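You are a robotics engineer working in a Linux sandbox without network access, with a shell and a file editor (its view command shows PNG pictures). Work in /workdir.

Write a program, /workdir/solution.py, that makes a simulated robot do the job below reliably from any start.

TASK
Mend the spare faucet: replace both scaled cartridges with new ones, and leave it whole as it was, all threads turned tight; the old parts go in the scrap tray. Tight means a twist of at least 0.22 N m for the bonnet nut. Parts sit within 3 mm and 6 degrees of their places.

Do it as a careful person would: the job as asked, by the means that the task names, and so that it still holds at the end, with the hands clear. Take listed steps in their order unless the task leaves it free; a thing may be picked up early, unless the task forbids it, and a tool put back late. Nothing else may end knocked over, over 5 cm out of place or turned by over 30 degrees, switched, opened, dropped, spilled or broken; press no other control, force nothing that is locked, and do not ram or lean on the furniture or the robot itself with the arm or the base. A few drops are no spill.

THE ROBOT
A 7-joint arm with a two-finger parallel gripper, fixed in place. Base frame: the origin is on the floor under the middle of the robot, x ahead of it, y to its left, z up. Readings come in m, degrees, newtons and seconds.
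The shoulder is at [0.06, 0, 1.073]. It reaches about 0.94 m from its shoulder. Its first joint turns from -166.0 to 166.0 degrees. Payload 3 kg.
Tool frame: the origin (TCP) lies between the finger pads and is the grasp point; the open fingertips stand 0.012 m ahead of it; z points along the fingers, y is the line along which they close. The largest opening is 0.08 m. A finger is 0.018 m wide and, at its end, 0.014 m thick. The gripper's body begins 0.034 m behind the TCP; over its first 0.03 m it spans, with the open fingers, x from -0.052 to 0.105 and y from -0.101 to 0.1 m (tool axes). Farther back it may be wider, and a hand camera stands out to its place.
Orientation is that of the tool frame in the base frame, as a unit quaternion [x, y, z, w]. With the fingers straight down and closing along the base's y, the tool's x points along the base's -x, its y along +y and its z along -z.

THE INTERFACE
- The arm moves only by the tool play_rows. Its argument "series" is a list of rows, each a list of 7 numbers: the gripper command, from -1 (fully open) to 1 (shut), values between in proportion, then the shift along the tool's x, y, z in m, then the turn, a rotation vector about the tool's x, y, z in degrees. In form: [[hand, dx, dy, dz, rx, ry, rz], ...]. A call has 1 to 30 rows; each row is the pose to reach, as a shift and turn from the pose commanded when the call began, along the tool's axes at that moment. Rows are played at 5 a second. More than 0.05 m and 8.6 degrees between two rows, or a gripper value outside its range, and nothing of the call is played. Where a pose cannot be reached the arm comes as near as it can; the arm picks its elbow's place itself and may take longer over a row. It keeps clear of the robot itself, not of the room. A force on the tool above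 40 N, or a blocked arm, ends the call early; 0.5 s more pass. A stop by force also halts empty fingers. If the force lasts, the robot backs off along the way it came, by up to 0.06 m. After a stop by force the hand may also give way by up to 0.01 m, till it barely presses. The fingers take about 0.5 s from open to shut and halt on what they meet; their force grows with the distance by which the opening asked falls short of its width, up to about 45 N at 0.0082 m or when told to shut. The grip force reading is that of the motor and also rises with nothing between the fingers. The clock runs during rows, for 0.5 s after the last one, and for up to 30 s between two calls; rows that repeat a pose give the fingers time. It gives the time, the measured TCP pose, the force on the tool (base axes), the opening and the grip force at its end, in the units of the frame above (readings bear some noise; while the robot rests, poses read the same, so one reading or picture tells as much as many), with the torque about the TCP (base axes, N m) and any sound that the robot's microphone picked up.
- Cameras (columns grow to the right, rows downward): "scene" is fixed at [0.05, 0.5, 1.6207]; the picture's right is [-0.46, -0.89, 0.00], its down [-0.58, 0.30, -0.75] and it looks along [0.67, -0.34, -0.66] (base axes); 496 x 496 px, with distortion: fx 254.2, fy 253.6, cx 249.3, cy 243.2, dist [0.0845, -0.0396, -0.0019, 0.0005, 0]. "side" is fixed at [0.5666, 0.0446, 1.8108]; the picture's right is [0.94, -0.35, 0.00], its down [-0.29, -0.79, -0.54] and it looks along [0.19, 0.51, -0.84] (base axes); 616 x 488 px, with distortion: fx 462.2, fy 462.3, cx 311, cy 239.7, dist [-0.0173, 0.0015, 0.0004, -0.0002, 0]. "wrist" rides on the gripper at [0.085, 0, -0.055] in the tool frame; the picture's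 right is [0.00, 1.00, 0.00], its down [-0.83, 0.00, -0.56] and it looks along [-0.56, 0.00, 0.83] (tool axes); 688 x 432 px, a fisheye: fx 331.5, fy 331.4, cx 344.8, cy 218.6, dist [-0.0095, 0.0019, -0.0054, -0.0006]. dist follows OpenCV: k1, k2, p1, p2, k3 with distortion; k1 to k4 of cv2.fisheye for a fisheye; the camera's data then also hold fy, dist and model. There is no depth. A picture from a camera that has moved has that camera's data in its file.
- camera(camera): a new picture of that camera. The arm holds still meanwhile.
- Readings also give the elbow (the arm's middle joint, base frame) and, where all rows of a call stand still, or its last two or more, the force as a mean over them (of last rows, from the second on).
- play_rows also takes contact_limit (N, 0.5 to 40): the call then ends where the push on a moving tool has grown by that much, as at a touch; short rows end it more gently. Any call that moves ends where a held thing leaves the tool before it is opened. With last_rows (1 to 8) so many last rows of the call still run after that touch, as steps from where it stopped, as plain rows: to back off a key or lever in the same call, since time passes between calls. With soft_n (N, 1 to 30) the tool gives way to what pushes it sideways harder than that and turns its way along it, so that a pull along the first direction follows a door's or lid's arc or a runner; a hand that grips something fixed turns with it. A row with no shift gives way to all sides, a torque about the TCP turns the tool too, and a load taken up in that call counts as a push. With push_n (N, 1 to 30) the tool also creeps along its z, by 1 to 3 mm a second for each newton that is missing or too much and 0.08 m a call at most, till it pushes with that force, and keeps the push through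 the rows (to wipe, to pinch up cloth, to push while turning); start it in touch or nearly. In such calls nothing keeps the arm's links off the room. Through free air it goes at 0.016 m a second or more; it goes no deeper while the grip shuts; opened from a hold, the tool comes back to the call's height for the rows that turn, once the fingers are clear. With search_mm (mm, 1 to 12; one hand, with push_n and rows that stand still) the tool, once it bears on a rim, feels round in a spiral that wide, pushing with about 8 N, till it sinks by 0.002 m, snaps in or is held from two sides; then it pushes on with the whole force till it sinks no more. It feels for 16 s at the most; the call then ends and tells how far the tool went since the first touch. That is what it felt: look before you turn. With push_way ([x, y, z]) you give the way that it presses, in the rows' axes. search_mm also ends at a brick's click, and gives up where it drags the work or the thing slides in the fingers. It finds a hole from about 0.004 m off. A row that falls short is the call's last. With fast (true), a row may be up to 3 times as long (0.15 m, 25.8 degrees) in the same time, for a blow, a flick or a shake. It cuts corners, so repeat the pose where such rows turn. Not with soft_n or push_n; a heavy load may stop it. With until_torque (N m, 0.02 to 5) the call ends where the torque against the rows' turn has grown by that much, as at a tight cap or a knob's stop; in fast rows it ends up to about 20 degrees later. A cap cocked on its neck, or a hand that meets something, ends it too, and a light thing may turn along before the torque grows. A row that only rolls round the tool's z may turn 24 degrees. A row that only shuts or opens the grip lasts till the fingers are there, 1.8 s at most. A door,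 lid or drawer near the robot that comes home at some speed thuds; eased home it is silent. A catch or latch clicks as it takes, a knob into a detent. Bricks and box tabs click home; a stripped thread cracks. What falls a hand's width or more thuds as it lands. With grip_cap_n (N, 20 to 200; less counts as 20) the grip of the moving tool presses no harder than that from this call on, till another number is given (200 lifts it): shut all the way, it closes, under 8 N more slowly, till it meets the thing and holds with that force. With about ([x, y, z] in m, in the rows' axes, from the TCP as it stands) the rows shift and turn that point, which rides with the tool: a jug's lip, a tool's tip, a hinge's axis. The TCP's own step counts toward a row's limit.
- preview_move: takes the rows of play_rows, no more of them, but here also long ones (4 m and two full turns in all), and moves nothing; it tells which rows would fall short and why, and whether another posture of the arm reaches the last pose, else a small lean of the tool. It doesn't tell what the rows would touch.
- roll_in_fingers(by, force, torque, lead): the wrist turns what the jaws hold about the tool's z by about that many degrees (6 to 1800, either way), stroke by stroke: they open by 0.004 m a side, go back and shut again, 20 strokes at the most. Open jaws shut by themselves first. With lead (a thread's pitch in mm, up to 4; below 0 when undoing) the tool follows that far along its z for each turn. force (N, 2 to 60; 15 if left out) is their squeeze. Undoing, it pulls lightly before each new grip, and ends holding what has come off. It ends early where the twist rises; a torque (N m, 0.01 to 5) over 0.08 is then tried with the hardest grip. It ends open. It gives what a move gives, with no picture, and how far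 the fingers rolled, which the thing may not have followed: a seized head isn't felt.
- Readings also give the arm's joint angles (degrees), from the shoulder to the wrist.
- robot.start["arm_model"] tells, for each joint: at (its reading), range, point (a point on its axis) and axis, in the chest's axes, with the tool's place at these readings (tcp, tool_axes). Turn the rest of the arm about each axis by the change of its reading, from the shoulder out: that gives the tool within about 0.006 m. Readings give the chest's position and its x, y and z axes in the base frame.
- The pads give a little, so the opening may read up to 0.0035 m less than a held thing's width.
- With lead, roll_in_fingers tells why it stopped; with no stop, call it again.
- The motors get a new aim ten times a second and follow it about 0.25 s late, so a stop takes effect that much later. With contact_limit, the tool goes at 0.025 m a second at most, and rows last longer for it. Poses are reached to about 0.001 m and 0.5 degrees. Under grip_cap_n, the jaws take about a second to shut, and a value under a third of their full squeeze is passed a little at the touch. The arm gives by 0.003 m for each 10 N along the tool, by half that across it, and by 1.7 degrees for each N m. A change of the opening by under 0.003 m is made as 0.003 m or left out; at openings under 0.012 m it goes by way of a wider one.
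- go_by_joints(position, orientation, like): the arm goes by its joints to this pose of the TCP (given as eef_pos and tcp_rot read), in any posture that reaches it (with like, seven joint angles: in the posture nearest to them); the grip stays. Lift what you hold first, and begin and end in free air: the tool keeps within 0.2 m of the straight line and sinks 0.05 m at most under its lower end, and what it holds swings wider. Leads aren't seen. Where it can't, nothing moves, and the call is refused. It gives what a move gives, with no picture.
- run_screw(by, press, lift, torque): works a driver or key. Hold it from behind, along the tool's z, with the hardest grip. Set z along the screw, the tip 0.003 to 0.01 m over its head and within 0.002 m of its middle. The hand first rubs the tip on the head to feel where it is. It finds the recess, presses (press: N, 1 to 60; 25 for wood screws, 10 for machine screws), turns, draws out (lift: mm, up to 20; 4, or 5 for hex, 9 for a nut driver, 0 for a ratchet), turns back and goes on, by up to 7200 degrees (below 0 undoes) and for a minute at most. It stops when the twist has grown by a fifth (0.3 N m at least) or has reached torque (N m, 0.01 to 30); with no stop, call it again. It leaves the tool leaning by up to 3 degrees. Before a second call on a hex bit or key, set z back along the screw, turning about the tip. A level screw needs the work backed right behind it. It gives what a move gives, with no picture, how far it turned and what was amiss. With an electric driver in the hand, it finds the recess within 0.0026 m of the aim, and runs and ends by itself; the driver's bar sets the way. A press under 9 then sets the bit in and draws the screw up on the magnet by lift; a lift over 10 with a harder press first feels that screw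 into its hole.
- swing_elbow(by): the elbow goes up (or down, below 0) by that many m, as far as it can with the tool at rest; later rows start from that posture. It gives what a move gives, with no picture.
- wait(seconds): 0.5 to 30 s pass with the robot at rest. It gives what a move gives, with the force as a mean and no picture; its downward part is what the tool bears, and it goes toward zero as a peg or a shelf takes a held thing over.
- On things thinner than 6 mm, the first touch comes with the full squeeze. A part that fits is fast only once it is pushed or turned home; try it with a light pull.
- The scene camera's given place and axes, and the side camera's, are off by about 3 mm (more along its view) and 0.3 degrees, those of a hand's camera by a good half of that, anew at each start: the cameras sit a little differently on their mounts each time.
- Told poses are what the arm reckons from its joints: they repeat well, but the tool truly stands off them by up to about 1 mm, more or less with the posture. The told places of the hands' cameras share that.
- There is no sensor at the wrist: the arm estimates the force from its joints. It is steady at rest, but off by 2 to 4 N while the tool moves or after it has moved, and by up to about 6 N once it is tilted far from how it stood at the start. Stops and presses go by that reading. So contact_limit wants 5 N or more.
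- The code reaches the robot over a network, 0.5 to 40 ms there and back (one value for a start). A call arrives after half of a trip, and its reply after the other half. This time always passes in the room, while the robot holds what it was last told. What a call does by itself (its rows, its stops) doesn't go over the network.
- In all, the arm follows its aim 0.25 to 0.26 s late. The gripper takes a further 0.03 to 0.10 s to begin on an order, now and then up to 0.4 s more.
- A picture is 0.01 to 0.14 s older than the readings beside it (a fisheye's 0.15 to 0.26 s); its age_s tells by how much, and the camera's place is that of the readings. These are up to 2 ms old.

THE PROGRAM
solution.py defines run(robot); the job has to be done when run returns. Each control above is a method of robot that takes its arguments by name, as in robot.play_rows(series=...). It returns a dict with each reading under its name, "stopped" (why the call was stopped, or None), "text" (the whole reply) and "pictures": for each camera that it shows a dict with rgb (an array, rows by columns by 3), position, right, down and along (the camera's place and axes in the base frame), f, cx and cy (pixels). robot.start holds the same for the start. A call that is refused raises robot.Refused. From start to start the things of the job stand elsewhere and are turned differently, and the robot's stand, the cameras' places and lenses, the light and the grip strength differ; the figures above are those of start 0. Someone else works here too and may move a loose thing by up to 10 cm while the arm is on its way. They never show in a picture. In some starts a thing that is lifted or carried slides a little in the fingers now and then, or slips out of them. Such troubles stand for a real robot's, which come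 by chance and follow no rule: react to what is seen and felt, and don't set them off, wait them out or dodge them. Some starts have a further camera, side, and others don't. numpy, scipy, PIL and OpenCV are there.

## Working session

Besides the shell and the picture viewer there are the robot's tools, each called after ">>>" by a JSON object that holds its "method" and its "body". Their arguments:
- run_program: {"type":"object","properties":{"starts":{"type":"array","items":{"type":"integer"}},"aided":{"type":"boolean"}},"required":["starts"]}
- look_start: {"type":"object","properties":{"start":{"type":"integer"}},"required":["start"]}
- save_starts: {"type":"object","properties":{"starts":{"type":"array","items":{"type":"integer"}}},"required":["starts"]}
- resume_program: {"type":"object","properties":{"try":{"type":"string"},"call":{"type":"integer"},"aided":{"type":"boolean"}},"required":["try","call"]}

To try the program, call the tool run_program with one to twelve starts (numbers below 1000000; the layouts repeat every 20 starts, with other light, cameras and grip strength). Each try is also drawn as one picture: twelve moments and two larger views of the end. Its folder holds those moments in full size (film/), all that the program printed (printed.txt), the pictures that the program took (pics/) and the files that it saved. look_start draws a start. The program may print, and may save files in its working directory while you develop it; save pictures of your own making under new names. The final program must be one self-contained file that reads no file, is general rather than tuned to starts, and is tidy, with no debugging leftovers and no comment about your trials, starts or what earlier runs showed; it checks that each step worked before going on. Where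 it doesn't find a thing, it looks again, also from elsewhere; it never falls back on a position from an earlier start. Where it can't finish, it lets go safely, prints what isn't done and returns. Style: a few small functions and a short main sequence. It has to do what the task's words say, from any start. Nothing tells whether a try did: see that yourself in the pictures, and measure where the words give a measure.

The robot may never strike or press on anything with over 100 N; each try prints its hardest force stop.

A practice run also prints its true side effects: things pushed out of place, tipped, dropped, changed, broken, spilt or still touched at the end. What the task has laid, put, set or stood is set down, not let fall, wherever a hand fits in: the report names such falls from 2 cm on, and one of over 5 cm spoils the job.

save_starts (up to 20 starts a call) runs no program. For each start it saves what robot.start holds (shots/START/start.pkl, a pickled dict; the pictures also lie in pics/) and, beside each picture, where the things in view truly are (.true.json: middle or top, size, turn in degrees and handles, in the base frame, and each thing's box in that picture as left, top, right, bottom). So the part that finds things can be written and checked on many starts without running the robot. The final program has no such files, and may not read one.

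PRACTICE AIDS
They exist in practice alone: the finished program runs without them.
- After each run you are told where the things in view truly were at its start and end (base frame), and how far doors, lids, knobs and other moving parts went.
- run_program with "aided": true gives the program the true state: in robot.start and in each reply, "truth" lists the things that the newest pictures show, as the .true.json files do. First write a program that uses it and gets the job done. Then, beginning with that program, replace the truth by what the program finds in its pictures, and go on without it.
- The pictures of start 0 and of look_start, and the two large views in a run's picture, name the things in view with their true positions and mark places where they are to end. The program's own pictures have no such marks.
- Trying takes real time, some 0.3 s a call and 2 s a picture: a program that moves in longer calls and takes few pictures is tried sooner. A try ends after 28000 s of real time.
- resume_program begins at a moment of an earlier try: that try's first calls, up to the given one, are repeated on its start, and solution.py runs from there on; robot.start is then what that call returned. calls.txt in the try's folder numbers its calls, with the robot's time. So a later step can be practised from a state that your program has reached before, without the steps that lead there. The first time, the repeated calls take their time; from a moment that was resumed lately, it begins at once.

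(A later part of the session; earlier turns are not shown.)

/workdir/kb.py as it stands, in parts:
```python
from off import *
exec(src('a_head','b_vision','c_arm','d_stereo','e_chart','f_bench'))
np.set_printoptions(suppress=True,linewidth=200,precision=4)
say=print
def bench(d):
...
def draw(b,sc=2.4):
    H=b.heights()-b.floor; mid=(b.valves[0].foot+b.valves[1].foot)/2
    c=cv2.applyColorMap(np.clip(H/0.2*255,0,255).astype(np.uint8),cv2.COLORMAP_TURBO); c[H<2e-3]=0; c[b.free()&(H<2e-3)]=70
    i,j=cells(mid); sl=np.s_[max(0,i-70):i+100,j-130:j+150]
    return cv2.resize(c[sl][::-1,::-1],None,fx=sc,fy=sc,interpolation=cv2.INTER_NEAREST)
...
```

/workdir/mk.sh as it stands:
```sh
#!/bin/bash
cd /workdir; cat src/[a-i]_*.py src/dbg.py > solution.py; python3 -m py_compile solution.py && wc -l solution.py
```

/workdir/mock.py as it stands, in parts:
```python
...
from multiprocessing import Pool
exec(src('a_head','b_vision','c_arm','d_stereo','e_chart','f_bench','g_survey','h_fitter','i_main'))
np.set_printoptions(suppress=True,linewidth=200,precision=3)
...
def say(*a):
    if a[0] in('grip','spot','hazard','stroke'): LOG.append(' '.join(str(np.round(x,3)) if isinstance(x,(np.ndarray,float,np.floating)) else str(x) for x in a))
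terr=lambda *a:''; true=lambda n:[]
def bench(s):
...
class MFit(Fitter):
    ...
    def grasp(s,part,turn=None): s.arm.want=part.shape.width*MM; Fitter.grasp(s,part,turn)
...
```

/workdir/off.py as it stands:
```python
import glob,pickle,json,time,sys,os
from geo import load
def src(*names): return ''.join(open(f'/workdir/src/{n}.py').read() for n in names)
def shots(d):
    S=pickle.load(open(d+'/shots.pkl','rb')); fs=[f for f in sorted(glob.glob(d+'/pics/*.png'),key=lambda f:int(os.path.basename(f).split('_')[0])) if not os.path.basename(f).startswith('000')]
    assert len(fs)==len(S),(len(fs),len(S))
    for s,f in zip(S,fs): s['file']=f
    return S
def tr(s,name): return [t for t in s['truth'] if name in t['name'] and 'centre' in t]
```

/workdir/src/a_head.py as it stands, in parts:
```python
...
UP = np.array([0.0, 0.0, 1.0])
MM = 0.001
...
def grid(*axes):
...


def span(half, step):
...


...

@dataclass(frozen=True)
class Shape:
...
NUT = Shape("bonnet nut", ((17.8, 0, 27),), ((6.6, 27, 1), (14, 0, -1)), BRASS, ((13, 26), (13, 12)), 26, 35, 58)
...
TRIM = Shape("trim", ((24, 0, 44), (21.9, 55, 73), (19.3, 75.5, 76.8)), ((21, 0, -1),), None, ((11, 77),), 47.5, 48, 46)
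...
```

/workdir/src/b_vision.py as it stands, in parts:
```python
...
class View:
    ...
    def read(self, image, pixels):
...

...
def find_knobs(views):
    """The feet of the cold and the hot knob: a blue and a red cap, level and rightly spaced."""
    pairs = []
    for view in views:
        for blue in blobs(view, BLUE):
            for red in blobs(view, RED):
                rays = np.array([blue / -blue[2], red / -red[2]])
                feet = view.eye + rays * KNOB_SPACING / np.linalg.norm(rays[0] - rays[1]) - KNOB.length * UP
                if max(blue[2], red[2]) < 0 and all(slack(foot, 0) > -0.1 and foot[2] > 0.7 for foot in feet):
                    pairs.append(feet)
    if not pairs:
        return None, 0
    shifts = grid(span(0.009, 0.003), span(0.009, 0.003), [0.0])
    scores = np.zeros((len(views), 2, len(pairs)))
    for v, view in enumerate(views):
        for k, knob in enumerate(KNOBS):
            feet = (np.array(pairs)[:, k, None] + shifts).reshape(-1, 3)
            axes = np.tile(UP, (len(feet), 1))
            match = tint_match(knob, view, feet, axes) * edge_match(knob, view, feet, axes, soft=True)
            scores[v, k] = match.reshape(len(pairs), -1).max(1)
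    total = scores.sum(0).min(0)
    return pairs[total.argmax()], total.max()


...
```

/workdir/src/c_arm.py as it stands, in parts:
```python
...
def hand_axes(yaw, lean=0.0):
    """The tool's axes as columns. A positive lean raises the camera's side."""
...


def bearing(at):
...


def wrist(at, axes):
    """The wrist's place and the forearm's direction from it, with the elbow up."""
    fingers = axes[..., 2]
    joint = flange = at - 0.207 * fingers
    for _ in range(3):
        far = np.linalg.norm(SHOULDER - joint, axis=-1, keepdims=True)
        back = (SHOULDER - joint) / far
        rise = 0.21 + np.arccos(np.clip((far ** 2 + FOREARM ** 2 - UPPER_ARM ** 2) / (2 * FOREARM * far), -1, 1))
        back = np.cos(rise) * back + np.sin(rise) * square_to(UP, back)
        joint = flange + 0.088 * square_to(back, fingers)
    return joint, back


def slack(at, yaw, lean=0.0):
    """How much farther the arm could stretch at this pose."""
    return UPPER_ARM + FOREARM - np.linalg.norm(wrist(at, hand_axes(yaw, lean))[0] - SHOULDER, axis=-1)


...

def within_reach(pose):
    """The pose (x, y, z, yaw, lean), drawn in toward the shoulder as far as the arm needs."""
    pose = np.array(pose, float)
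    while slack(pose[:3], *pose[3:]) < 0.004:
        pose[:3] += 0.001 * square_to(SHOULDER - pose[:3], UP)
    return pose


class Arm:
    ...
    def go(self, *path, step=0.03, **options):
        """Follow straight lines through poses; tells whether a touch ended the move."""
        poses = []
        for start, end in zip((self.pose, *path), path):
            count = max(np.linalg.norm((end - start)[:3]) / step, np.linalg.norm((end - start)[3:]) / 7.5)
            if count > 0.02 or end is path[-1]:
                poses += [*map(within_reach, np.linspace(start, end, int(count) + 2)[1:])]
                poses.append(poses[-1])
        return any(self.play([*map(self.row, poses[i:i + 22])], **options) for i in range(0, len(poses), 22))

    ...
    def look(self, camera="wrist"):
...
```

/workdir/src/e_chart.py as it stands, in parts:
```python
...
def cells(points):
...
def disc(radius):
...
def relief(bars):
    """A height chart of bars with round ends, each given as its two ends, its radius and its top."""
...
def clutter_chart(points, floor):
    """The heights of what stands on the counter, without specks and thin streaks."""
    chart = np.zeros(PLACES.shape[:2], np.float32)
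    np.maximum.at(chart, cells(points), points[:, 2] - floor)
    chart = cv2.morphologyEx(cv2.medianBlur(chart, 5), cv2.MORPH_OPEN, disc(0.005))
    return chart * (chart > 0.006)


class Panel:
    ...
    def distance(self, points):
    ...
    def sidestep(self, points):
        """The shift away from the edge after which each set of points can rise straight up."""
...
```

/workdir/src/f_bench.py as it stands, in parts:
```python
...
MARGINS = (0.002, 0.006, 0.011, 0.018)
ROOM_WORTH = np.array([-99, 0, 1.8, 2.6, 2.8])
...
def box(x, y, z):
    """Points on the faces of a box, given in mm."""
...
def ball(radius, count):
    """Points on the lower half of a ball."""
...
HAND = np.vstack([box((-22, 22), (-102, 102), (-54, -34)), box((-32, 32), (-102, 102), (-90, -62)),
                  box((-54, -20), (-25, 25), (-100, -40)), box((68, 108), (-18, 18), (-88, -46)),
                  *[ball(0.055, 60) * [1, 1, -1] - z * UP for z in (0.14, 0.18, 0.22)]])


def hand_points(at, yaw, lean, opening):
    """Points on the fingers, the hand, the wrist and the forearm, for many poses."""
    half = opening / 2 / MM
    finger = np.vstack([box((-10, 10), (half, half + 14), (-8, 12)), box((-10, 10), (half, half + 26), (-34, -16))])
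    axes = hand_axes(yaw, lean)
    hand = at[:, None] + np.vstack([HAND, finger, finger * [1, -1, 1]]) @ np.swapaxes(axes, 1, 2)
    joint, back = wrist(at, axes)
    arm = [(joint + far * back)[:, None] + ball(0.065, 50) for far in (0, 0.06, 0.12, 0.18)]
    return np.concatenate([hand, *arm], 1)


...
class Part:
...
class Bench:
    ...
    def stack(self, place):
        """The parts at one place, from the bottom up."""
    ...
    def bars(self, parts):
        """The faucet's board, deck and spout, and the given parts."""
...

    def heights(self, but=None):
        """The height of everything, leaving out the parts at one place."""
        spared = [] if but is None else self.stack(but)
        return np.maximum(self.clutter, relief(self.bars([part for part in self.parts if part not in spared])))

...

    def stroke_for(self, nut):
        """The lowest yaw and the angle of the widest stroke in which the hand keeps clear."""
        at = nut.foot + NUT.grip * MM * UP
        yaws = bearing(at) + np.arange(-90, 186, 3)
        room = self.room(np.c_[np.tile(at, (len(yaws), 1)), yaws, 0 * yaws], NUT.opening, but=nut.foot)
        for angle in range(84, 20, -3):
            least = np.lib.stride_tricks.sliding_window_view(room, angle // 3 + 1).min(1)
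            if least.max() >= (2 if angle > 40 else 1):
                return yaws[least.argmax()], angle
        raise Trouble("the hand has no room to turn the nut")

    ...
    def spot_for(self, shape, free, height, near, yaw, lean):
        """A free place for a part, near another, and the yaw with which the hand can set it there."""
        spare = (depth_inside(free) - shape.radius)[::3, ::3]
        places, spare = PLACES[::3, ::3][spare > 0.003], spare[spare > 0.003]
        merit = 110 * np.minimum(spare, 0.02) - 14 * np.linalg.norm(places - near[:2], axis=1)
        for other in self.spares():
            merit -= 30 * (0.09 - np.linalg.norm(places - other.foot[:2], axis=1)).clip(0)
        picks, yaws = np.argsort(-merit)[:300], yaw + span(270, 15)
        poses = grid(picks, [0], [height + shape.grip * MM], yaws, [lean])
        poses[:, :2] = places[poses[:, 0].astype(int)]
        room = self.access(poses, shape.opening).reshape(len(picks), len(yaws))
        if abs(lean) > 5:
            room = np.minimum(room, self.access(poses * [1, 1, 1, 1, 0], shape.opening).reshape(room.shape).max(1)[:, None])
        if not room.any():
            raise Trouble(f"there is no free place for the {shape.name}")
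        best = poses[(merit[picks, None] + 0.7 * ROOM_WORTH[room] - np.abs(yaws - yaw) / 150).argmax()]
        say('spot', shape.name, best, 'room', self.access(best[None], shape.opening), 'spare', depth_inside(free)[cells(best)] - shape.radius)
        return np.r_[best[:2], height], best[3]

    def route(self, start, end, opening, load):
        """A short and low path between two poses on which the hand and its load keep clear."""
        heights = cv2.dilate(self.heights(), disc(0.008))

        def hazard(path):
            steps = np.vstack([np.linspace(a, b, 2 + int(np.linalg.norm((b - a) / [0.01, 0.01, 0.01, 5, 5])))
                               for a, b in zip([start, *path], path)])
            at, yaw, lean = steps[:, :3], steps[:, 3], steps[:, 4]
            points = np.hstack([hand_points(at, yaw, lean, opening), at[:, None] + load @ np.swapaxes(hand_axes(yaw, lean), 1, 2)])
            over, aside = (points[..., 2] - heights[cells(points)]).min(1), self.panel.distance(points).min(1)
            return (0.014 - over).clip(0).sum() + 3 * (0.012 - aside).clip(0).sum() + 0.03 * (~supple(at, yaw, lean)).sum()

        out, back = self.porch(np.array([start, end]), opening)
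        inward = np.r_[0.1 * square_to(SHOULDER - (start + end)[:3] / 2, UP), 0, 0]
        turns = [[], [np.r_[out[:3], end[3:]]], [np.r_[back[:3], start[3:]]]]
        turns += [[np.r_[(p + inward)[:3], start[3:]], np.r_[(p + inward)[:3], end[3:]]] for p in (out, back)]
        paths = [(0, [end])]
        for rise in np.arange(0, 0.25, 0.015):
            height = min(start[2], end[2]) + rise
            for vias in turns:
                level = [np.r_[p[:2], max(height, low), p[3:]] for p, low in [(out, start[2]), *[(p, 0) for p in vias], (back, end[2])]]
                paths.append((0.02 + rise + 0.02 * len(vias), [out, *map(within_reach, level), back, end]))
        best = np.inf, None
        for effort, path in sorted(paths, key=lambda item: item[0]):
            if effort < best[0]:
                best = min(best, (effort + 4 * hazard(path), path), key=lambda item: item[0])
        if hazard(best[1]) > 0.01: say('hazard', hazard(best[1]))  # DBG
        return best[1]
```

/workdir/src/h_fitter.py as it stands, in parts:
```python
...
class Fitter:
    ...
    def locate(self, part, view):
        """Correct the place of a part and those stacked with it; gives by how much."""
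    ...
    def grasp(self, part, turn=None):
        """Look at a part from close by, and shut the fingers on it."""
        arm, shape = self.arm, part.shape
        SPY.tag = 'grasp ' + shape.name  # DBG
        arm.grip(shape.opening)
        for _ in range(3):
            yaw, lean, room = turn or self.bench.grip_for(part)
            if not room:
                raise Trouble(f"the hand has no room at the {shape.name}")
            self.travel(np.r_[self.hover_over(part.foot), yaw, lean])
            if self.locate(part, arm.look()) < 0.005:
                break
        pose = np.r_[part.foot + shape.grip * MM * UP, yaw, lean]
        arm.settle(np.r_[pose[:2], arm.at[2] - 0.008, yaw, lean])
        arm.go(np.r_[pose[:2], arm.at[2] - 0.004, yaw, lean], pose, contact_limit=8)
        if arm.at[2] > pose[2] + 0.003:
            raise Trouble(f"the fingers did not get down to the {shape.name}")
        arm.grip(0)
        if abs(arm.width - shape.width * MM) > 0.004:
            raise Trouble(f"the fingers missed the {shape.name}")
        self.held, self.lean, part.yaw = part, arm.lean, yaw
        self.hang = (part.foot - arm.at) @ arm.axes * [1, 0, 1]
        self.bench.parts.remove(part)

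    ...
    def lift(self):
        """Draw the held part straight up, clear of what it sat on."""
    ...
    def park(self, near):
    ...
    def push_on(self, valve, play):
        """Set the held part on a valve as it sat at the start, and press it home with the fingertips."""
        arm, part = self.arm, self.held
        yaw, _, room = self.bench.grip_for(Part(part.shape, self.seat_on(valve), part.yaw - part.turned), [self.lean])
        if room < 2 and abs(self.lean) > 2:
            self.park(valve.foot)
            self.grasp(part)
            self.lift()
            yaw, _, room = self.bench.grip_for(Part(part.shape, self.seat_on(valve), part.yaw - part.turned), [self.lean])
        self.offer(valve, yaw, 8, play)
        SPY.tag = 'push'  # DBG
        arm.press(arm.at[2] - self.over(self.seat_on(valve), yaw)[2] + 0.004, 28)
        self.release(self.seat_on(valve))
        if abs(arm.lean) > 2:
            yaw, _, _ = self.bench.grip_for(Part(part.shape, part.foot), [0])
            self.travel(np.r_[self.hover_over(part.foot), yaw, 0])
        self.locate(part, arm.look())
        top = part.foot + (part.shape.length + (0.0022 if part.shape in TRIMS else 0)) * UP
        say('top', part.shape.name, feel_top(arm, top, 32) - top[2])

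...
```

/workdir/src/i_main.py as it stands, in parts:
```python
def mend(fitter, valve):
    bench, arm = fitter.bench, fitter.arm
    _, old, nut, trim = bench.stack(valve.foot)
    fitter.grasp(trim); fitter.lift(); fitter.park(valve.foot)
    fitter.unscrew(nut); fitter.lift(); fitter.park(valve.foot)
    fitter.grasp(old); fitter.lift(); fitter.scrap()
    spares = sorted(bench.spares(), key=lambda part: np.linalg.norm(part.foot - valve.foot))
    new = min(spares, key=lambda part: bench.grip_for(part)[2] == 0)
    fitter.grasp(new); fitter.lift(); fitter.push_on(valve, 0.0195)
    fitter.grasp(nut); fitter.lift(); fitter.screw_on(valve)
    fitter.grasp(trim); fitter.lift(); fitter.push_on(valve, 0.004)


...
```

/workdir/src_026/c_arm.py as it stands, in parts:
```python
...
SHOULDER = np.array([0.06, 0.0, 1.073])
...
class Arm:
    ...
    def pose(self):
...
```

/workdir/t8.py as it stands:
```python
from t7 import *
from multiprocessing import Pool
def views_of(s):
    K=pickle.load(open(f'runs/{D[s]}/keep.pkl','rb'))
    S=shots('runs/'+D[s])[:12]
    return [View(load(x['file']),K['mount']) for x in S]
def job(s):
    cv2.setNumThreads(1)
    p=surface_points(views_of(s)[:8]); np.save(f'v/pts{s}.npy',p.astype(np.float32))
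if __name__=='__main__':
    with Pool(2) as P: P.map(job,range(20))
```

View /workdir/v/a.png

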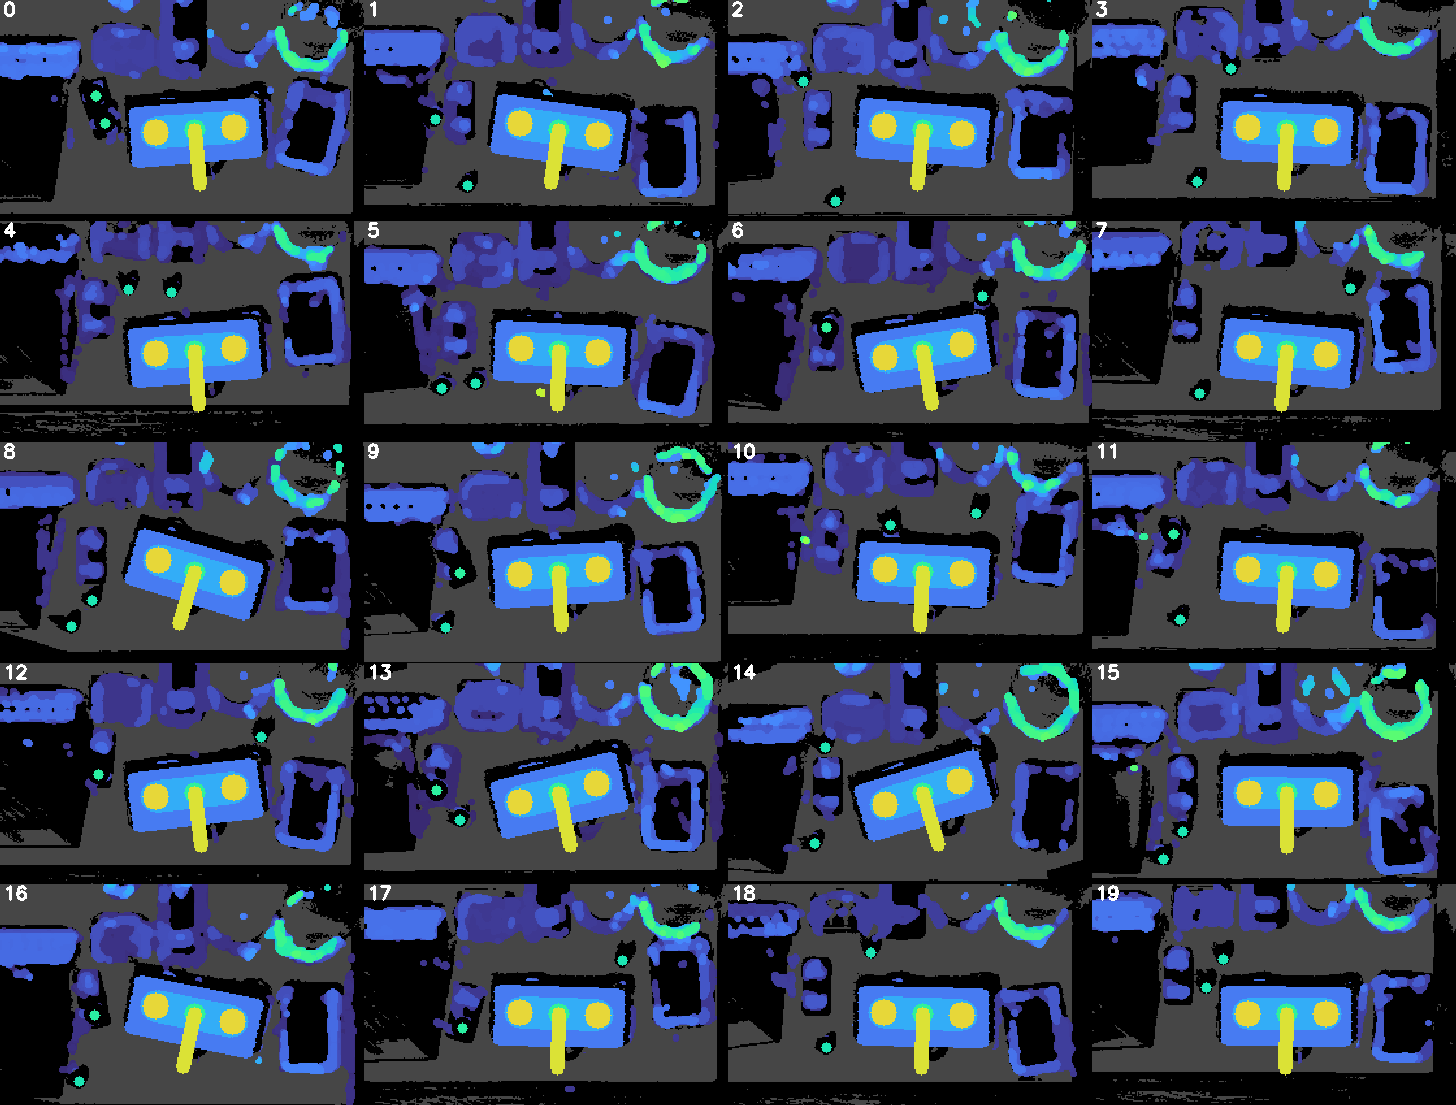

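```bash
cd /workdir && cat > ed.py <<'E'
def sub(f,a,b,n=1):
    s=open(f'/workdir/src/{f}.py').read(); assert a in s,(f,a); open(f'/workdir/src/{f}.py','w').write(s.replace(a,b,n))
def between(f,a,b,new):
    s=open(f'/workdir/src/{f}.py').read(); i=s.index(a); j=s.index(b,i) if b else len(s); open(f'/workdir/src/{f}.py','w').write(s[:i]+new+s[j:])
E
python3 - <<'E'
from ed import *
sub('e_chart','''    return chart * (chart > 0.006)
''','''    for height, least in ((0.14, 100), (0.05, 45)):
        _, labels, stats, _ = cv2.connectedComponentsWithStats((chart > height).astype(np.uint8))
        chart = np.where((stats[:, cv2.CC_STAT_AREA] < least)[labels], np.minimum(chart, height / 2), chart)
    return chart * (chart > 0.006)
''')
sub('f_bench','box((68, 108), (-18, 18), (-88, -46)),\n','box((68, 108), (-18, 18), (-88, -46)),\n                  box((32, 68), (-12, 12), (-88, -64)),')
sub('f_bench',',                  *[ball',', *[ball')
between('f_bench','    def heights(','    def stroke_for','''    def heights(self, parts):
        return np.maximum(self.clutter, relief(self.bars(parts)))

    def apart_from(self, place):
        return [part for part in self.parts if part not in self.stack(place)]

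    def room(self, poses, opening, parts):
        """For each pose, how many of the margins the hand keeps among the given parts; 0 if it is out of reach."""
        heights = self.heights(parts)
        charts = [cv2.dilate(heights, disc(margin)) + 0.003 for margin in MARGINS]
        room = np.zeros(len(poses), int)
        tried = np.flatnonzero(reachable(poses))
        for some in np.array_split(tried, len(tried) // 200 + 1):
            points = hand_points(poses[some], opening)
            i, j = cells(points)
            aside = self.panel.distance(points).min(1)
            room[some] = sum((points[..., 2] > chart[i, j]).all(1) & (aside > margin + 0.003)
                             for chart, margin in zip(charts, MARGINS))
        return room

    def porch(self, poses, opening):
        """The poses, shifted out from under the instruction board."""
        return np.c_[poses[:, :3] + self.panel.sidestep(hand_points(poses, opening)), poses[:, 3:]]

    def access(self, poses, opening, parts):
        """The least room at each pose and on the way out from it."""
        room = self.room(poses, opening, parts)
        some = np.flatnonzero(room)
        raised = poses[some] + 0.04 * RISE
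        room[some] = np.min([room[some], *[self.room(p, opening, parts) for p in (raised, self.porch(raised, opening))]], 0)
        return room

    def grip_for(self, part, leans=range(-30, 70, 5), among=None):
        """The yaw and lean with which the hand gets at a part best, and the room it has."""
        at = part.foot + part.shape.grip * MM * UP
        usual = bearing(at) if part.yaw is None else part.yaw
        poses = grid(*at[:, None], usual + span(300, 5), leans)
        room = self.access(poses, part.shape.opening, among or self.apart_from(part.foot))
        change, lean = np.abs(poses[:, 3:] - [usual, 0]).T
        merit = ROOM_WORTH[room] - lean / 40 - 0.6 * (lean > 0) - change / 200 - 0.5 * (change > 0) * (part.yaw is not None)
        say('grip', part.shape.name, poses[merit.argmax(), 3:], room[merit.argmax()])
        return *poses[merit.argmax(), 3:], room[merit.argmax()]

    def spares_to_take(self, valve):
        """The spare to fit at a bare valve, preceded by the other if that has to be set aside first."""
        spares = sorted(self.spares(), key=lambda part: np.linalg.norm(part.foot - valve.foot))
        if len(spares) == 1:
            return spares
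        fixed = [part for part in self.parts if part not in spares]
        later = [*self.valves, Part(TRIM, valve.foot)]
        plans = []
        for first, second in (spares, spares[::-1]):
            now = min(self.grip_for(first)[2], 3)
            plans += [(min(now, self.grip_for(second, among=later)[2]), [first]),
                      (min(now, self.grip_for(second, among=fixed)[2]) - 0.9, [first, second])]
        return max(plans, key=lambda plan: plan[0])[1]

''')
sub('f_bench','''        room = self.room(np.c_[np.tile(at, (len(yaws), 1)), yaws, 0 * yaws], NUT.opening, but=nut.foot)''','''        room = self.room(grid(*at[:, None], yaws, [0]), NUT.opening, self.apart_from(nut.foot))''')
sub('f_bench','self.access(poses, shape.opening)','self.access(poses, shape.opening, self.parts)')
sub('f_bench','self.access(poses * [1, 1, 1, 1, 0], shape.opening)','self.access(poses * [1, 1, 1, 1, 0], shape.opening, self.parts)')
sub('f_bench','self.access(best[None], shape.opening)','self.access(best[None], shape.opening, self.parts)')
sub('f_bench','cv2.dilate(self.heights(), disc','cv2.dilate(self.heights(self.parts), disc')
sub('f_bench','''            at, yaw, lean = steps[:, :3], steps[:, 3], steps[:, 4]
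            points = np.hstack([hand_points(at, yaw, lean, opening), at[:, None] + load @ np.swapaxes(hand_axes(yaw, lean), 1, 2)])
''','''            points = hand_points(steps, opening, load)
''')
sub('f_bench','~supple(at, yaw, lean)','~supple(steps)')
between('f_bench','def hand_points','@dataclass','''def hand_points(poses, opening, load=np.zeros((0, 3))):
    """Points on the fingers, their load, the hand, the wrist and the forearm, for many poses."""
    half = opening / 2 / MM
    finger = np.vstack([box((-10, 10), (half, half + 14), (-8, 12)), box((-10, 10), (half, half + 26), (-34, -16))])
    axes = hand_axes(poses[:, 3], poses[:, 4])
    hand = poses[:, None, :3] + np.vstack([HAND, load, finger, finger * [1, -1, 1]]) @ np.swapaxes(axes, 1, 2)
    joint, back = wrist(poses)
    arm = [(joint + far * back)[:, None] + ball(0.065, 50) for far in (0, 0.06, 0.12, 0.18)]
    return np.concatenate([hand, *arm], 1)


''')
sub('c_arm','def wrist(at, axes):','def wrist(pose):')
sub('c_arm','''    fingers = axes[..., 2]
    joint = flange = at - 0.207 * fingers''','''    fingers = hand_axes(pose[..., 3], pose[..., 4])[..., 2]
    joint = flange = pose[..., :3] - 0.207 * fingers''')
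between('c_arm','def slack','def within_reach','''def slack(pose):
    """How much farther the arm could stretch at this pose."""
    return UPPER_ARM + FOREARM - 0.004 - np.linalg.norm(wrist(pose)[0] - SHOULDER, axis=-1)


def supple(pose):
    """Whether the wrist's joints allow this pose."""
    forearm = (hand_axes(pose[..., 3], pose[..., 4]) * wrist(pose)[1][..., None]).sum(-2)
    twist = (np.degrees(np.arctan2(forearm[..., 1], forearm[..., 0])) + 135) % 360 - 135
    return (np.abs(twist - 45) < 143) & (np.abs(pose[..., 3] - bearing(pose) - twist) < 85) & (forearm[..., 2] > -0.94)


def reachable(pose):
    return (slack(pose) > 0) & supple(pose)


''')
sub('c_arm','while slack(pose[:3], *pose[3:]) < 0.004:','while slack(pose) < 0:')
sub('b_vision','slack(foot, 0) > -0.1','slack(np.r_[foot, 0, 0]) > -0.1')
sub('i_main','''    spares = sorted(bench.spares(), key=lambda part: np.linalg.norm(part.foot - valve.foot))
    new = min(spares, key=lambda part: bench.grip_for(part)[2] == 0)
''','''    *others, new = bench.spares_to_take(valve)
    say('plan', len(others))
    for other in others:
        fitter.grasp(other); fitter.lift(); fitter.park(valve.foot)
''')
E
sed -i 's/b.heights()/b.heights(b.parts)/' kb.py
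python3 t12.py >/dev/null; sed -i "s/if a\[0\] in('grip','spot','hazard','stroke')/if a[0]=='plan': LOG[:]=[l for i,l in enumerate(LOG) if i<len(LOG)-(6 if not any('plan' in x for x in LOG) else 0)]\n    if a[0] in('grip','spot','hazard','stroke','plan')/" mock.py; timeout 500 python3 mock.py 2>&1 | tail -22 | cut -c1-330
```

```text
0 54s new [ 52.066 -20. ] 4 | spot new [ 0.555 0.618 0.916 67.066 -20. ] room [2] spare 0.019 | new [195.443 55. ] 3 | new [135.443 55. ] 4 | new [43.167 0. ] 4 | new [87.066 0. ] 4 | new [72.066 0. ] 4
1 42s new [53.044 0. ] 4 | new [53.044 0. ] 4 | new [123.516 -25. ] 3 | new [123.516 -25. ] 4 | new [29.741 0. ] 4
2 52s hazard 0.108 | hazard 0.126 | new [66.303 0. ] 4 | new [66.303 0. ] 4 | hazard 0.126 | hazard 0.116 | new [ 59.35 -30. ] 3 | new [ 79.35 -30. ] 4 | new [44.955 0. ] 4
3 48s new [ 46.819 -10. ] 4 | new [ 46.819 -10. ] 4 | new [51.485 0. ] 4 | new [77.377 0. ] 4 | new [77.377 0. ] 4 | hazard 0.02
4 54s new [48.278 0. ] 4 | new [48.278 0. ] 4 | new [52.356 0. ] 4 | new [52.356 0. ] 4 | hazard 0.01
5 46s new [54.802 0. ] 4 | new [54.802 0. ] 4 | new [48.326 0. ] 3 | new [48.326 0. ] 4
6 44s new [ 90.306 -25. ] 4 | new [135.306 -25. ] 4 | new [48.211 0. ] 4 | new [30.671 0. ] 4 | new [30.671 0. ] 4
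7 50s new [46.698 0. ] 4 | new [46.698 0. ] 4 | new [15.51 0. ] 4 | new [15.51 0. ] 4
8 45s new [59.488 -5. ] 4 | new [59.488 -5. ] 4 | new [49.368 0. ] 4 | new [ 63.842 -10. ] 4 | new [ 63.842 -10. ] 4 | new [43.755 0. ] 4
9 44s new [93.894 0. ] 4 | new [93.894 0. ] 4 | new [1.925 0. ] 3 | new [1.925 0. ] 4
10 51s new [ 70.228 -10. ] 4 | new [ 70.228 -10. ] 4 | new [45.059 0. ] 4 | new [29.303 0. ] 4 | new [29.303 0. ] 4
11 48s new [201.151 50. ] 3 | new [131.151 50. ] 3 | new [42.271 0. ] 4 | new [54.046 -5. ] 4 | new [54.046 -5. ] 4 | new [33.335 0. ] 4
12 46s new [102.668 -15. ] 3 | new [122.668 -15. ] 4 | new [55.886 0. ] 4 | new [36.762 0. ] 4 | new [36.762 0. ] 4
13 51s new [ 51.73 -10. ] 4 | new [ 51.73 -10. ] 4 | new [44.246 0. ] 4 | new [225.594 60. ] 2 | hazard 0.122 | new [-34.406 60. ] 4 | hazard 0.184 | new [33.663 0. ] 4
14 46s new [211.531 35. ] 4 | new [146.531 35. ] 4 | new [46.477 0. ] 4 | new [ 42.144 -10. ] 3 | new [ 42.144 -10. ] 4 | new [35.419 0. ] 4
15 48s new [49.967 0. ] 4 | new [49.967 0. ] 4 | new [ 55.101 -20. ] 4 | new [ 55.101 -20. ] 4 | new [26.867 0. ] 4
16 46s new [ 70.36 -15. ] 4 | new [105.36 -15. ] 4 | new [43.719 0. ] 4 | new [ 58.962 -25. ] 3 | new [ 58.962 -25. ] 4 | new [36.191 0. ] 4
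17 50s new [ 79.11 -15. ] 3 | new [114.11 -15. ] 4 | new [47.196 0. ] 4 | new [29.641 0. ] 4 | new [29.641 0. ] 4
18 56s new [38.198 0. ] 4 | new [38.198 0. ] 4 | hazard 0.178 | hazard 0.207 | new [69.206 0. ] 4 | new [69.206 0. ] 4 | hazard 0.206 | hazard 0.192
19 50s new [53.546 -5. ] 4 | new [53.546 -5. ] 4 | new [52.886 0. ] 4 | new [59.014 -5. ] 4 | new [59.014 -5. ] 4 | new [44.202 0. ] 4
```

```bash
cd /workdir && for s in 2 13 18; do echo == $s; cat v/mock$s.txt | tr -s ' ' | cut -c1-100 | grep -B2 -A1 hazard | head -14; done
```

```text
== 2
stroke 31.653 72
spot bonnet nut [ 0.368 0.587 0.886 73.653 0. ] room [2] spare 0.023
hazard 0.108
grip scaled cartridge [52.653 0. ] 4
hazard 0.126
spot scaled cartridge [ 0.48 0.273 0.921 52.653 0. ] room [4] spare 0.036
--
grip new cartridge [66.303 0. ] 4
grip bonnet nut [73.653 0. ] 2
hazard 0.126
stroke 31.653 72
hazard 0.116
grip hot knob and sleeve [52.653 0. ] 4
== 13
plan 0
grip new cartridge [225.594 60. ] 2
hazard 0.122
grip new cartridge [-34.406 60. ] 4
hazard 0.184
grip new cartridge [33.663 0. ] 4
== 18
stroke 70.046 72
spot bonnet nut [ 0.405 0.22 0.886 187.046 0. ] room [2] spare 0.015
hazard 0.178
grip scaled cartridge [31.046 0. ] 4
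hazard 0.207
spot scaled cartridge [ 0.51 0.145 0.921 31.046 0. ] room [4] spare 0.022
--
grip new cartridge [69.206 0. ] 4
grip bonnet nut [187.046 0. ] 2
hazard 0.206
stroke 70.046 72
hazard 0.192
grip cold knob and sleeve [66.046 0. ] 4
```

```bash
cd /workdir && python3 - <<'E'
from ed import *
sub('h_fitter','if room < 2 and abs(self.lean) > 2:','if abs(self.lean) > (32 if room >= 2 else 2):')
sub('h_fitter','        self.locate(part, arm.look())\n        top =','        top =')
sub('c_arm','poses.append(poses[-1])','poses += [poses[-1]] * (1 if end is path[-1] else 2)')
E
./mk.sh
```

```text
1168 solution.py
```

>>> {"method": "run_program", "body": {"starts": [0,1,2,11,13,12], "aided": true}}

```text
start 0: the program ran to its end; ended at 316 s after 165 calls; force stops 0; side effects: none; picture: runs/029_start0/film.png
truly, at the start (base frame, m): spare faucet middle [0.606, 0.457, 0.919], turned -86.0 degrees; brass cartridge middle [0.648, 0.632, 0.9], turned -70.0 degrees; trim sleeve middle [0.629, 0.534, 0.928], turned -86.0 degrees; brass cartridge middle [0.701, 0.651, 0.9], turned -70.0 degrees; trim sleeve middle [0.641, 0.385, 0.928], turned -86.0 degrees; hot knob middle [0.629, 0.534, 0.968], turned -86.0 degrees; cold knob middle [0.641, 0.385, 0.968], turned -86.0 degrees; scrap tray top [0.636, 0.237, 0.864], turned -103.0 degrees; scrap tray middle [0.636, 0.237, 0.872], turned -103.0 degrees; salt crock middle [0.818, 0.235, 0.898], turned -90.0 degrees
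truly, at the end (base frame, m): spare faucet middle [0.605, 0.458, 0.919], turned -85.0 degrees; brass cartridge middle [0.502, 0.662, 0.894], turned -56.0 degrees; trim sleeve middle [0.525, 0.602, 0.882], turned -106.0 degrees; brass cartridge middle [0.558, 0.533, 0.885], turned -84.0 degrees; trim sleeve middle [0.641, 0.385, 0.928], turned -85.0 degrees; bonnet nut middle [0.532, 0.369, 0.873], turned -142.0 degrees; hot knob middle [0.525, 0.604, 0.921], turned -106.0 degrees; cold knob middle [0.641, 0.385, 0.968], turned -85.0 degrees; scaled cartridge middle [0.63, 0.234, 0.898], turned -82.0 degrees; scrap tray top [0.636, 0.237, 0.864], turned -103.0 degrees; scrap tray middle [0.636, 0.237, 0.872], turned -103.0 degrees; salt crock middle [0.818, 0.235, 0.898], turned -90.0 degrees
truly, parts that move: tablet press lever turns from 0 (shut) to 95 (open) degrees: 95 at the start, 95 to 95 on the way, 95 at the end; top right bench drawer slides from 0 (shut) to 359 (open) mm: 0 at the start, 0 to 0 on the way, 0 at the end; saturday morning lid turns from 0 (shut) to 110 (open) degrees: -0 at the start, -0 to -0 on the way, -0 at the end; friday morning lid turns from 0 (shut) to 110 (open) degrees: -0 at the start, -0 to -0 on the way, -0 at the end; thursday morning lid turns from 0 (shut) to 110 (open) degrees: -0 at the start, -0 to -0 on the way, -0 at the end; wednesday morning lid turns from 0 (shut) to 110 (open) degrees: -0 at the start, -0 to -0 on the way, -0 at the end
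TROUBLE set new cartridge the new cartridge did not get down to the counter
cpu 91

start 1: the program ran to its end; ended at 290 s after 155 calls; force stops 0; side effects: none; picture: runs/029_start1/film.png
truly, at the start (base frame, m): spare faucet middle [0.539, 0.362, 0.919], turned -99.0 degrees; brass cartridge middle [0.587, 0.596, 0.894], turned -35.0 degrees; trim sleeve middle [0.58, 0.432, 0.928], turned -99.0 degrees; brass cartridge middle [0.461, 0.533, 0.894], turned 79.0 degrees; trim sleeve middle [0.557, 0.283, 0.928], turned -99.0 degrees; hot knob middle [0.58, 0.432, 0.968], turned -99.0 degrees; cold knob middle [0.557, 0.283, 0.968], turned -99.0 degrees; scrap tray top [0.52, 0.154, 0.864], turned -88.0 degrees; scrap tray middle [0.52, 0.154, 0.872], turned -88.0 degrees
truly, at the end (base frame, m): spare faucet middle [0.539, 0.362, 0.919], turned -99.0 degrees; brass cartridge middle [0.587, 0.596, 0.894], turned -35.0 degrees; trim sleeve middle [0.473, 0.452, 0.882], turned 172.0 degrees; brass cartridge middle [0.581, 0.431, 0.942], turned 81.0 degrees; trim sleeve middle [0.557, 0.283, 0.928], turned -99.0 degrees; bonnet nut middle [0.676, 0.316, 0.873], turned -3.0 degrees; hot knob middle [0.472, 0.452, 0.921], turned 172.0 degrees; cold knob middle [0.557, 0.283, 0.968], turned -99.0 degrees; scaled cartridge middle [0.517, 0.152, 0.898], turned -100.0 degrees; scrap tray top [0.52, 0.154, 0.864], turned -88.0 degrees; scrap tray middle [0.52, 0.154, 0.872], turned -88.0 degrees
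truly, parts that move: tablet press lever turns from 0 (shut) to 95 (open) degrees: 95 at the start, 95 to 95 on the way, 95 at the end; saturday morning lid turns from 0 (shut) to 110 (open) degrees: -0 at the start, -0 to -0 on the way, -0 at the end; friday morning lid turns from 0 (shut) to 110 (open) degrees: -0 at the start, -0 to -0 on the way, -0 at the end; thursday morning lid turns from 0 (shut) to 110 (open) degrees: -0 at the start, -0 to -0 on the way, -0 at the end; top right bench drawer slides from 0 (shut) to 359 (open) mm: 0 at the start, 0 to 0 on the way, 0 at the end
TROUBLE push the hand was held up on its way
cpu 82

start 2: the program ran to its end; ended at 301 s after 154 calls; force stops 0; side effects: none; picture: runs/029_start2/film.png
truly, at the start (base frame, m): spare faucet middle [0.459, 0.497, 0.919], turned -95.0 degrees; brass cartridge middle [0.58, 0.725, 0.894], turned 117.0 degrees; trim sleeve middle [0.495, 0.569, 0.928], turned -95.0 degrees; brass cartridge middle [0.351, 0.663, 0.894], turned 19.0 degrees; trim sleeve middle [0.481, 0.42, 0.928], turned -95.0 degrees; hot knob middle [0.495, 0.569, 0.968], turned -95.0 degrees; cold knob middle [0.481, 0.42, 0.968], turned -95.0 degrees; scrap tray top [0.478, 0.272, 0.864], turned -92.0 degrees; scrap tray middle [0.478, 0.272, 0.872], turned -92.0 degrees; salt crock middle [0.668, 0.285, 0.898], turned -90.0 degrees
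truly, at the end (base frame, m): spare faucet middle [0.458, 0.498, 0.919], turned -95.0 degrees; brass cartridge middle [0.493, 0.571, 0.946], turned 60.0 degrees; trim sleeve middle [0.359, 0.408, 0.882], turned -96.0 degrees; brass cartridge middle [0.351, 0.663, 0.894], turned 19.0 degrees; trim sleeve middle [0.481, 0.42, 0.928], turned -95.0 degrees; bonnet nut middle [0.36, 0.587, 0.873], turned -74.0 degrees; hot knob middle [0.363, 0.405, 0.921], turned -97.0 degrees; cold knob middle [0.481, 0.42, 0.968], turned -95.0 degrees; scaled cartridge middle [0.48, 0.272, 0.898], turned -94.0 degrees; scrap tray top [0.478, 0.272, 0.864], turned -92.0 degrees; scrap tray middle [0.478, 0.272, 0.872], turned -92.0 degrees
truly, parts that move: tablet press lever turns from 0 (shut) to 95 (open) degrees: 95 at the start, 95 to 95 on the way, 95 at the end; saturday morning lid turns from 0 (shut) to 110 (open) degrees: -0 at the start, -0 to -0 on the way, -0 at the end; friday morning lid turns from 0 (shut) to 110 (open) degrees: -0 at the start, -0 to -0 on the way, -0 at the end; top right bench drawer slides from 0 (shut) to 359 (open) mm: 0 at the start, 0 to 0 on the way, 0 at the end; thursday morning lid turns from 0 (shut) to 110 (open) degrees: -0 at the start, -0 to -0 on the way, -0 at the end; wednesday morning lid turns from 0 (shut) to 110 (open) degrees: -0 at the start, -0 to -0 on the way, -0 at the end
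TROUBLE push the hand was held up on its way
cpu 83

start 11: the program ran to its end; ended at 119 s after 64 calls; force stops 0; side effects: none; picture: runs/029_start11/film.png
truly, at the start (base frame, m): spare faucet middle [0.593, 0.445, 0.919], turned -94.0 degrees; brass cartridge middle [0.53, 0.648, 0.894], turned -114.0 degrees; trim sleeve middle [0.628, 0.518, 0.928], turned -94.0 degrees; brass cartridge middle [0.694, 0.66, 0.9], turned -111.0 degrees; trim sleeve middle [0.618, 0.368, 0.928], turned -94.0 degrees; hot knob middle [0.628, 0.518, 0.968], turned -94.0 degrees; cold knob middle [0.618, 0.368, 0.968], turned -94.0 degrees; scrap tray top [0.574, 0.223, 0.864], turned -89.0 degrees; scrap tray middle [0.574, 0.223, 0.872], turned -89.0 degrees
truly, at the end (base frame, m): spare faucet middle [0.593, 0.445, 0.919], turned -94.0 degrees; brass cartridge middle [0.53, 0.648, 0.894], turned -114.0 degrees; trim sleeve middle [0.506, 0.545, 0.882], turned 180.0 degrees; brass cartridge middle [0.694, 0.66, 0.9], turned -111.0 degrees; trim sleeve middle [0.618, 0.368, 0.928], turned -94.0 degrees; bonnet nut middle [0.628, 0.518, 0.931], turned -94.0 degrees; hot knob middle [0.506, 0.547, 0.921], turned 178.0 degrees; cold knob middle [0.618, 0.368, 0.968], turned -94.0 degrees; scaled cartridge middle [0.628, 0.518, 0.94], turned -94.0 degrees; scrap tray top [0.574, 0.223, 0.864], turned -89.0 degrees; scrap tray middle [0.574, 0.223, 0.872], turned -89.0 degrees
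truly, parts that move: tablet press lever turns from 0 (shut) to 95 (open) degrees: 95 at the start, 95 to 95 on the way, 95 at the end; top right bench drawer slides from 0 (shut) to 359 (open) mm: 0 at the start, 0 to 0 on the way, 0 at the end
TROUBLE set hot knob and sleeve the hot knob and sleeve did not get down to the counter
cpu 59

start 13: the program ran to its end; ended at 279 s after 151 calls; force stops 0; side effects: none; picture: runs/029_start13/film.png
truly, at the start (base frame, m): spare faucet middle [0.596, 0.454, 0.919], turned -77.0 degrees; brass cartridge middle [0.631, 0.695, 0.9], turned -98.0 degrees; trim sleeve middle [0.608, 0.534, 0.928], turned -77.0 degrees; brass cartridge middle [0.572, 0.649, 0.894], turned 2.0 degrees; trim sleeve middle [0.643, 0.388, 0.928], turned -77.0 degrees; hot knob middle [0.608, 0.534, 0.968], turned -77.0 degrees; cold knob middle [0.643, 0.388, 0.968], turned -77.0 degrees; scrap tray top [0.596, 0.243, 0.864], turned -91.0 degrees; scrap tray middle [0.596, 0.243, 0.872], turned -91.0 degrees
truly, at the end (base frame, m): spare faucet middle [0.596, 0.455, 0.919], turned -76.0 degrees; brass cartridge middle [0.631, 0.695, 0.9], turned -98.0 degrees; trim sleeve middle [0.517, 0.61, 0.882], turned -106.0 degrees; brass cartridge middle [0.608, 0.536, 0.947], turned 1.0 degrees; trim sleeve middle [0.643, 0.389, 0.928], turned -76.0 degrees; bonnet nut middle [0.532, 0.347, 0.873], turned -119.0 degrees; hot knob middle [0.518, 0.609, 0.921], turned -106.0 degrees; cold knob middle [0.643, 0.389, 0.968], turned -76.0 degrees; scaled cartridge middle [0.592, 0.234, 0.898], turned -79.0 degrees; scrap tray top [0.596, 0.243, 0.864], turned -91.0 degrees; scrap tray middle [0.596, 0.243,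 0.872], turned -91.0 degrees; salt crock middle [0.818, 0.235, 0.898], turned -90.0 degrees
truly, parts that move: tablet press lever turns from 0 (shut) to 95 (open) degrees: 95 at the start, 95 to 95 on the way, 95 at the end; top right bench drawer slides from 0 (shut) to 359 (open) mm: 0 at the start, 0 to 0 on the way, 0 at the end; saturday morning lid turns from 0 (shut) to 110 (open) degrees: -0 at the start, -0 to -0 on the way, -0 at the end; friday morning lid turns from 0 (shut) to 110 (open) degrees: -0 at the start, -0 to -0 on the way, -0 at the end; thursday morning lid turns from 0 (shut) to 110 (open) degrees: -0 at the start, -0 to -0 on the way, -0 at the end; wednesday morning lid turns from 0 (shut) to 110 (open) degrees: -0 at the start, -0 to -0 on the way, -0 at the end
TROUBLE push the hand was held up on its way
cpu 72

start 12: the program ran to its end; ended at 396 s after 216 calls; force stops 0; side effects: none; picture: runs/029_start12/film.png
truly, at the start (base frame, m): spare faucet middle [0.433, 0.504, 0.919], turned -84.0 degrees; brass cartridge middle [0.498, 0.692, 0.9], turned -96.0 degrees; trim sleeve middle [0.454, 0.582, 0.928], turned -84.0 degrees; brass cartridge middle [0.57, 0.381, 0.894], turned -172.0 degrees; trim sleeve middle [0.471, 0.433, 0.928], turned -84.0 degrees; hot knob middle [0.454, 0.582, 0.968], turned -84.0 degrees; cold knob middle [0.471, 0.433, 0.968], turned -84.0 degrees; scrap tray top [0.436, 0.29, 0.864], turned -98.0 degrees; scrap tray middle [0.436, 0.29, 0.872], turned -98.0 degrees; cartridge holder middle [0.526, 0.689, 0.871], turned -96.0 degrees
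truly, at the end (base frame, m): spare faucet middle [0.433, 0.504, 0.919], turned -83.0 degrees; brass cartridge middle [0.453, 0.584, 0.945], turned -96.0 degrees; trim sleeve middle [0.374, 0.669, 0.882], turned -68.0 degrees; brass cartridge middle [0.57, 0.381, 0.894], turned -172.0 degrees; trim sleeve middle [0.471, 0.434, 0.928], turned -83.0 degrees; bonnet nut middle [0.454, 0.583, 0.938], turned -33.0 degrees; hot knob middle [0.374, 0.669, 0.921], turned -68.0 degrees; cold knob middle [0.471, 0.433, 0.968], turned -83.0 degrees; scaled cartridge middle [0.434, 0.287, 0.898], turned -84.0 degrees; scrap tray top [0.436, 0.29, 0.864], turned -98.0 degrees; scrap tray middle [0.436, 0.29, 0.872], turned -98.0 degrees
truly, parts that move: saturday morning lid turns from 0 (shut) to 110 (open) degrees: -0 at the start, -0 to -0 on the way, -0 at the end; friday morning lid turns from 0 (shut) to 110 (open) degrees: -0 at the start, -0 to -0 on the way, -0 at the end; tablet press lever turns from 0 (shut) to 95 (open) degrees: 95 at the start, 95 to 95 on the way, 95 at the end; top right bench drawer slides from 0 (shut) to 359 (open) mm: 0 at the start, 0 to 0 on the way, 0 at the end
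TROUBLE offer bonnet nut the bonnet nut does not go on
cpu 93
```

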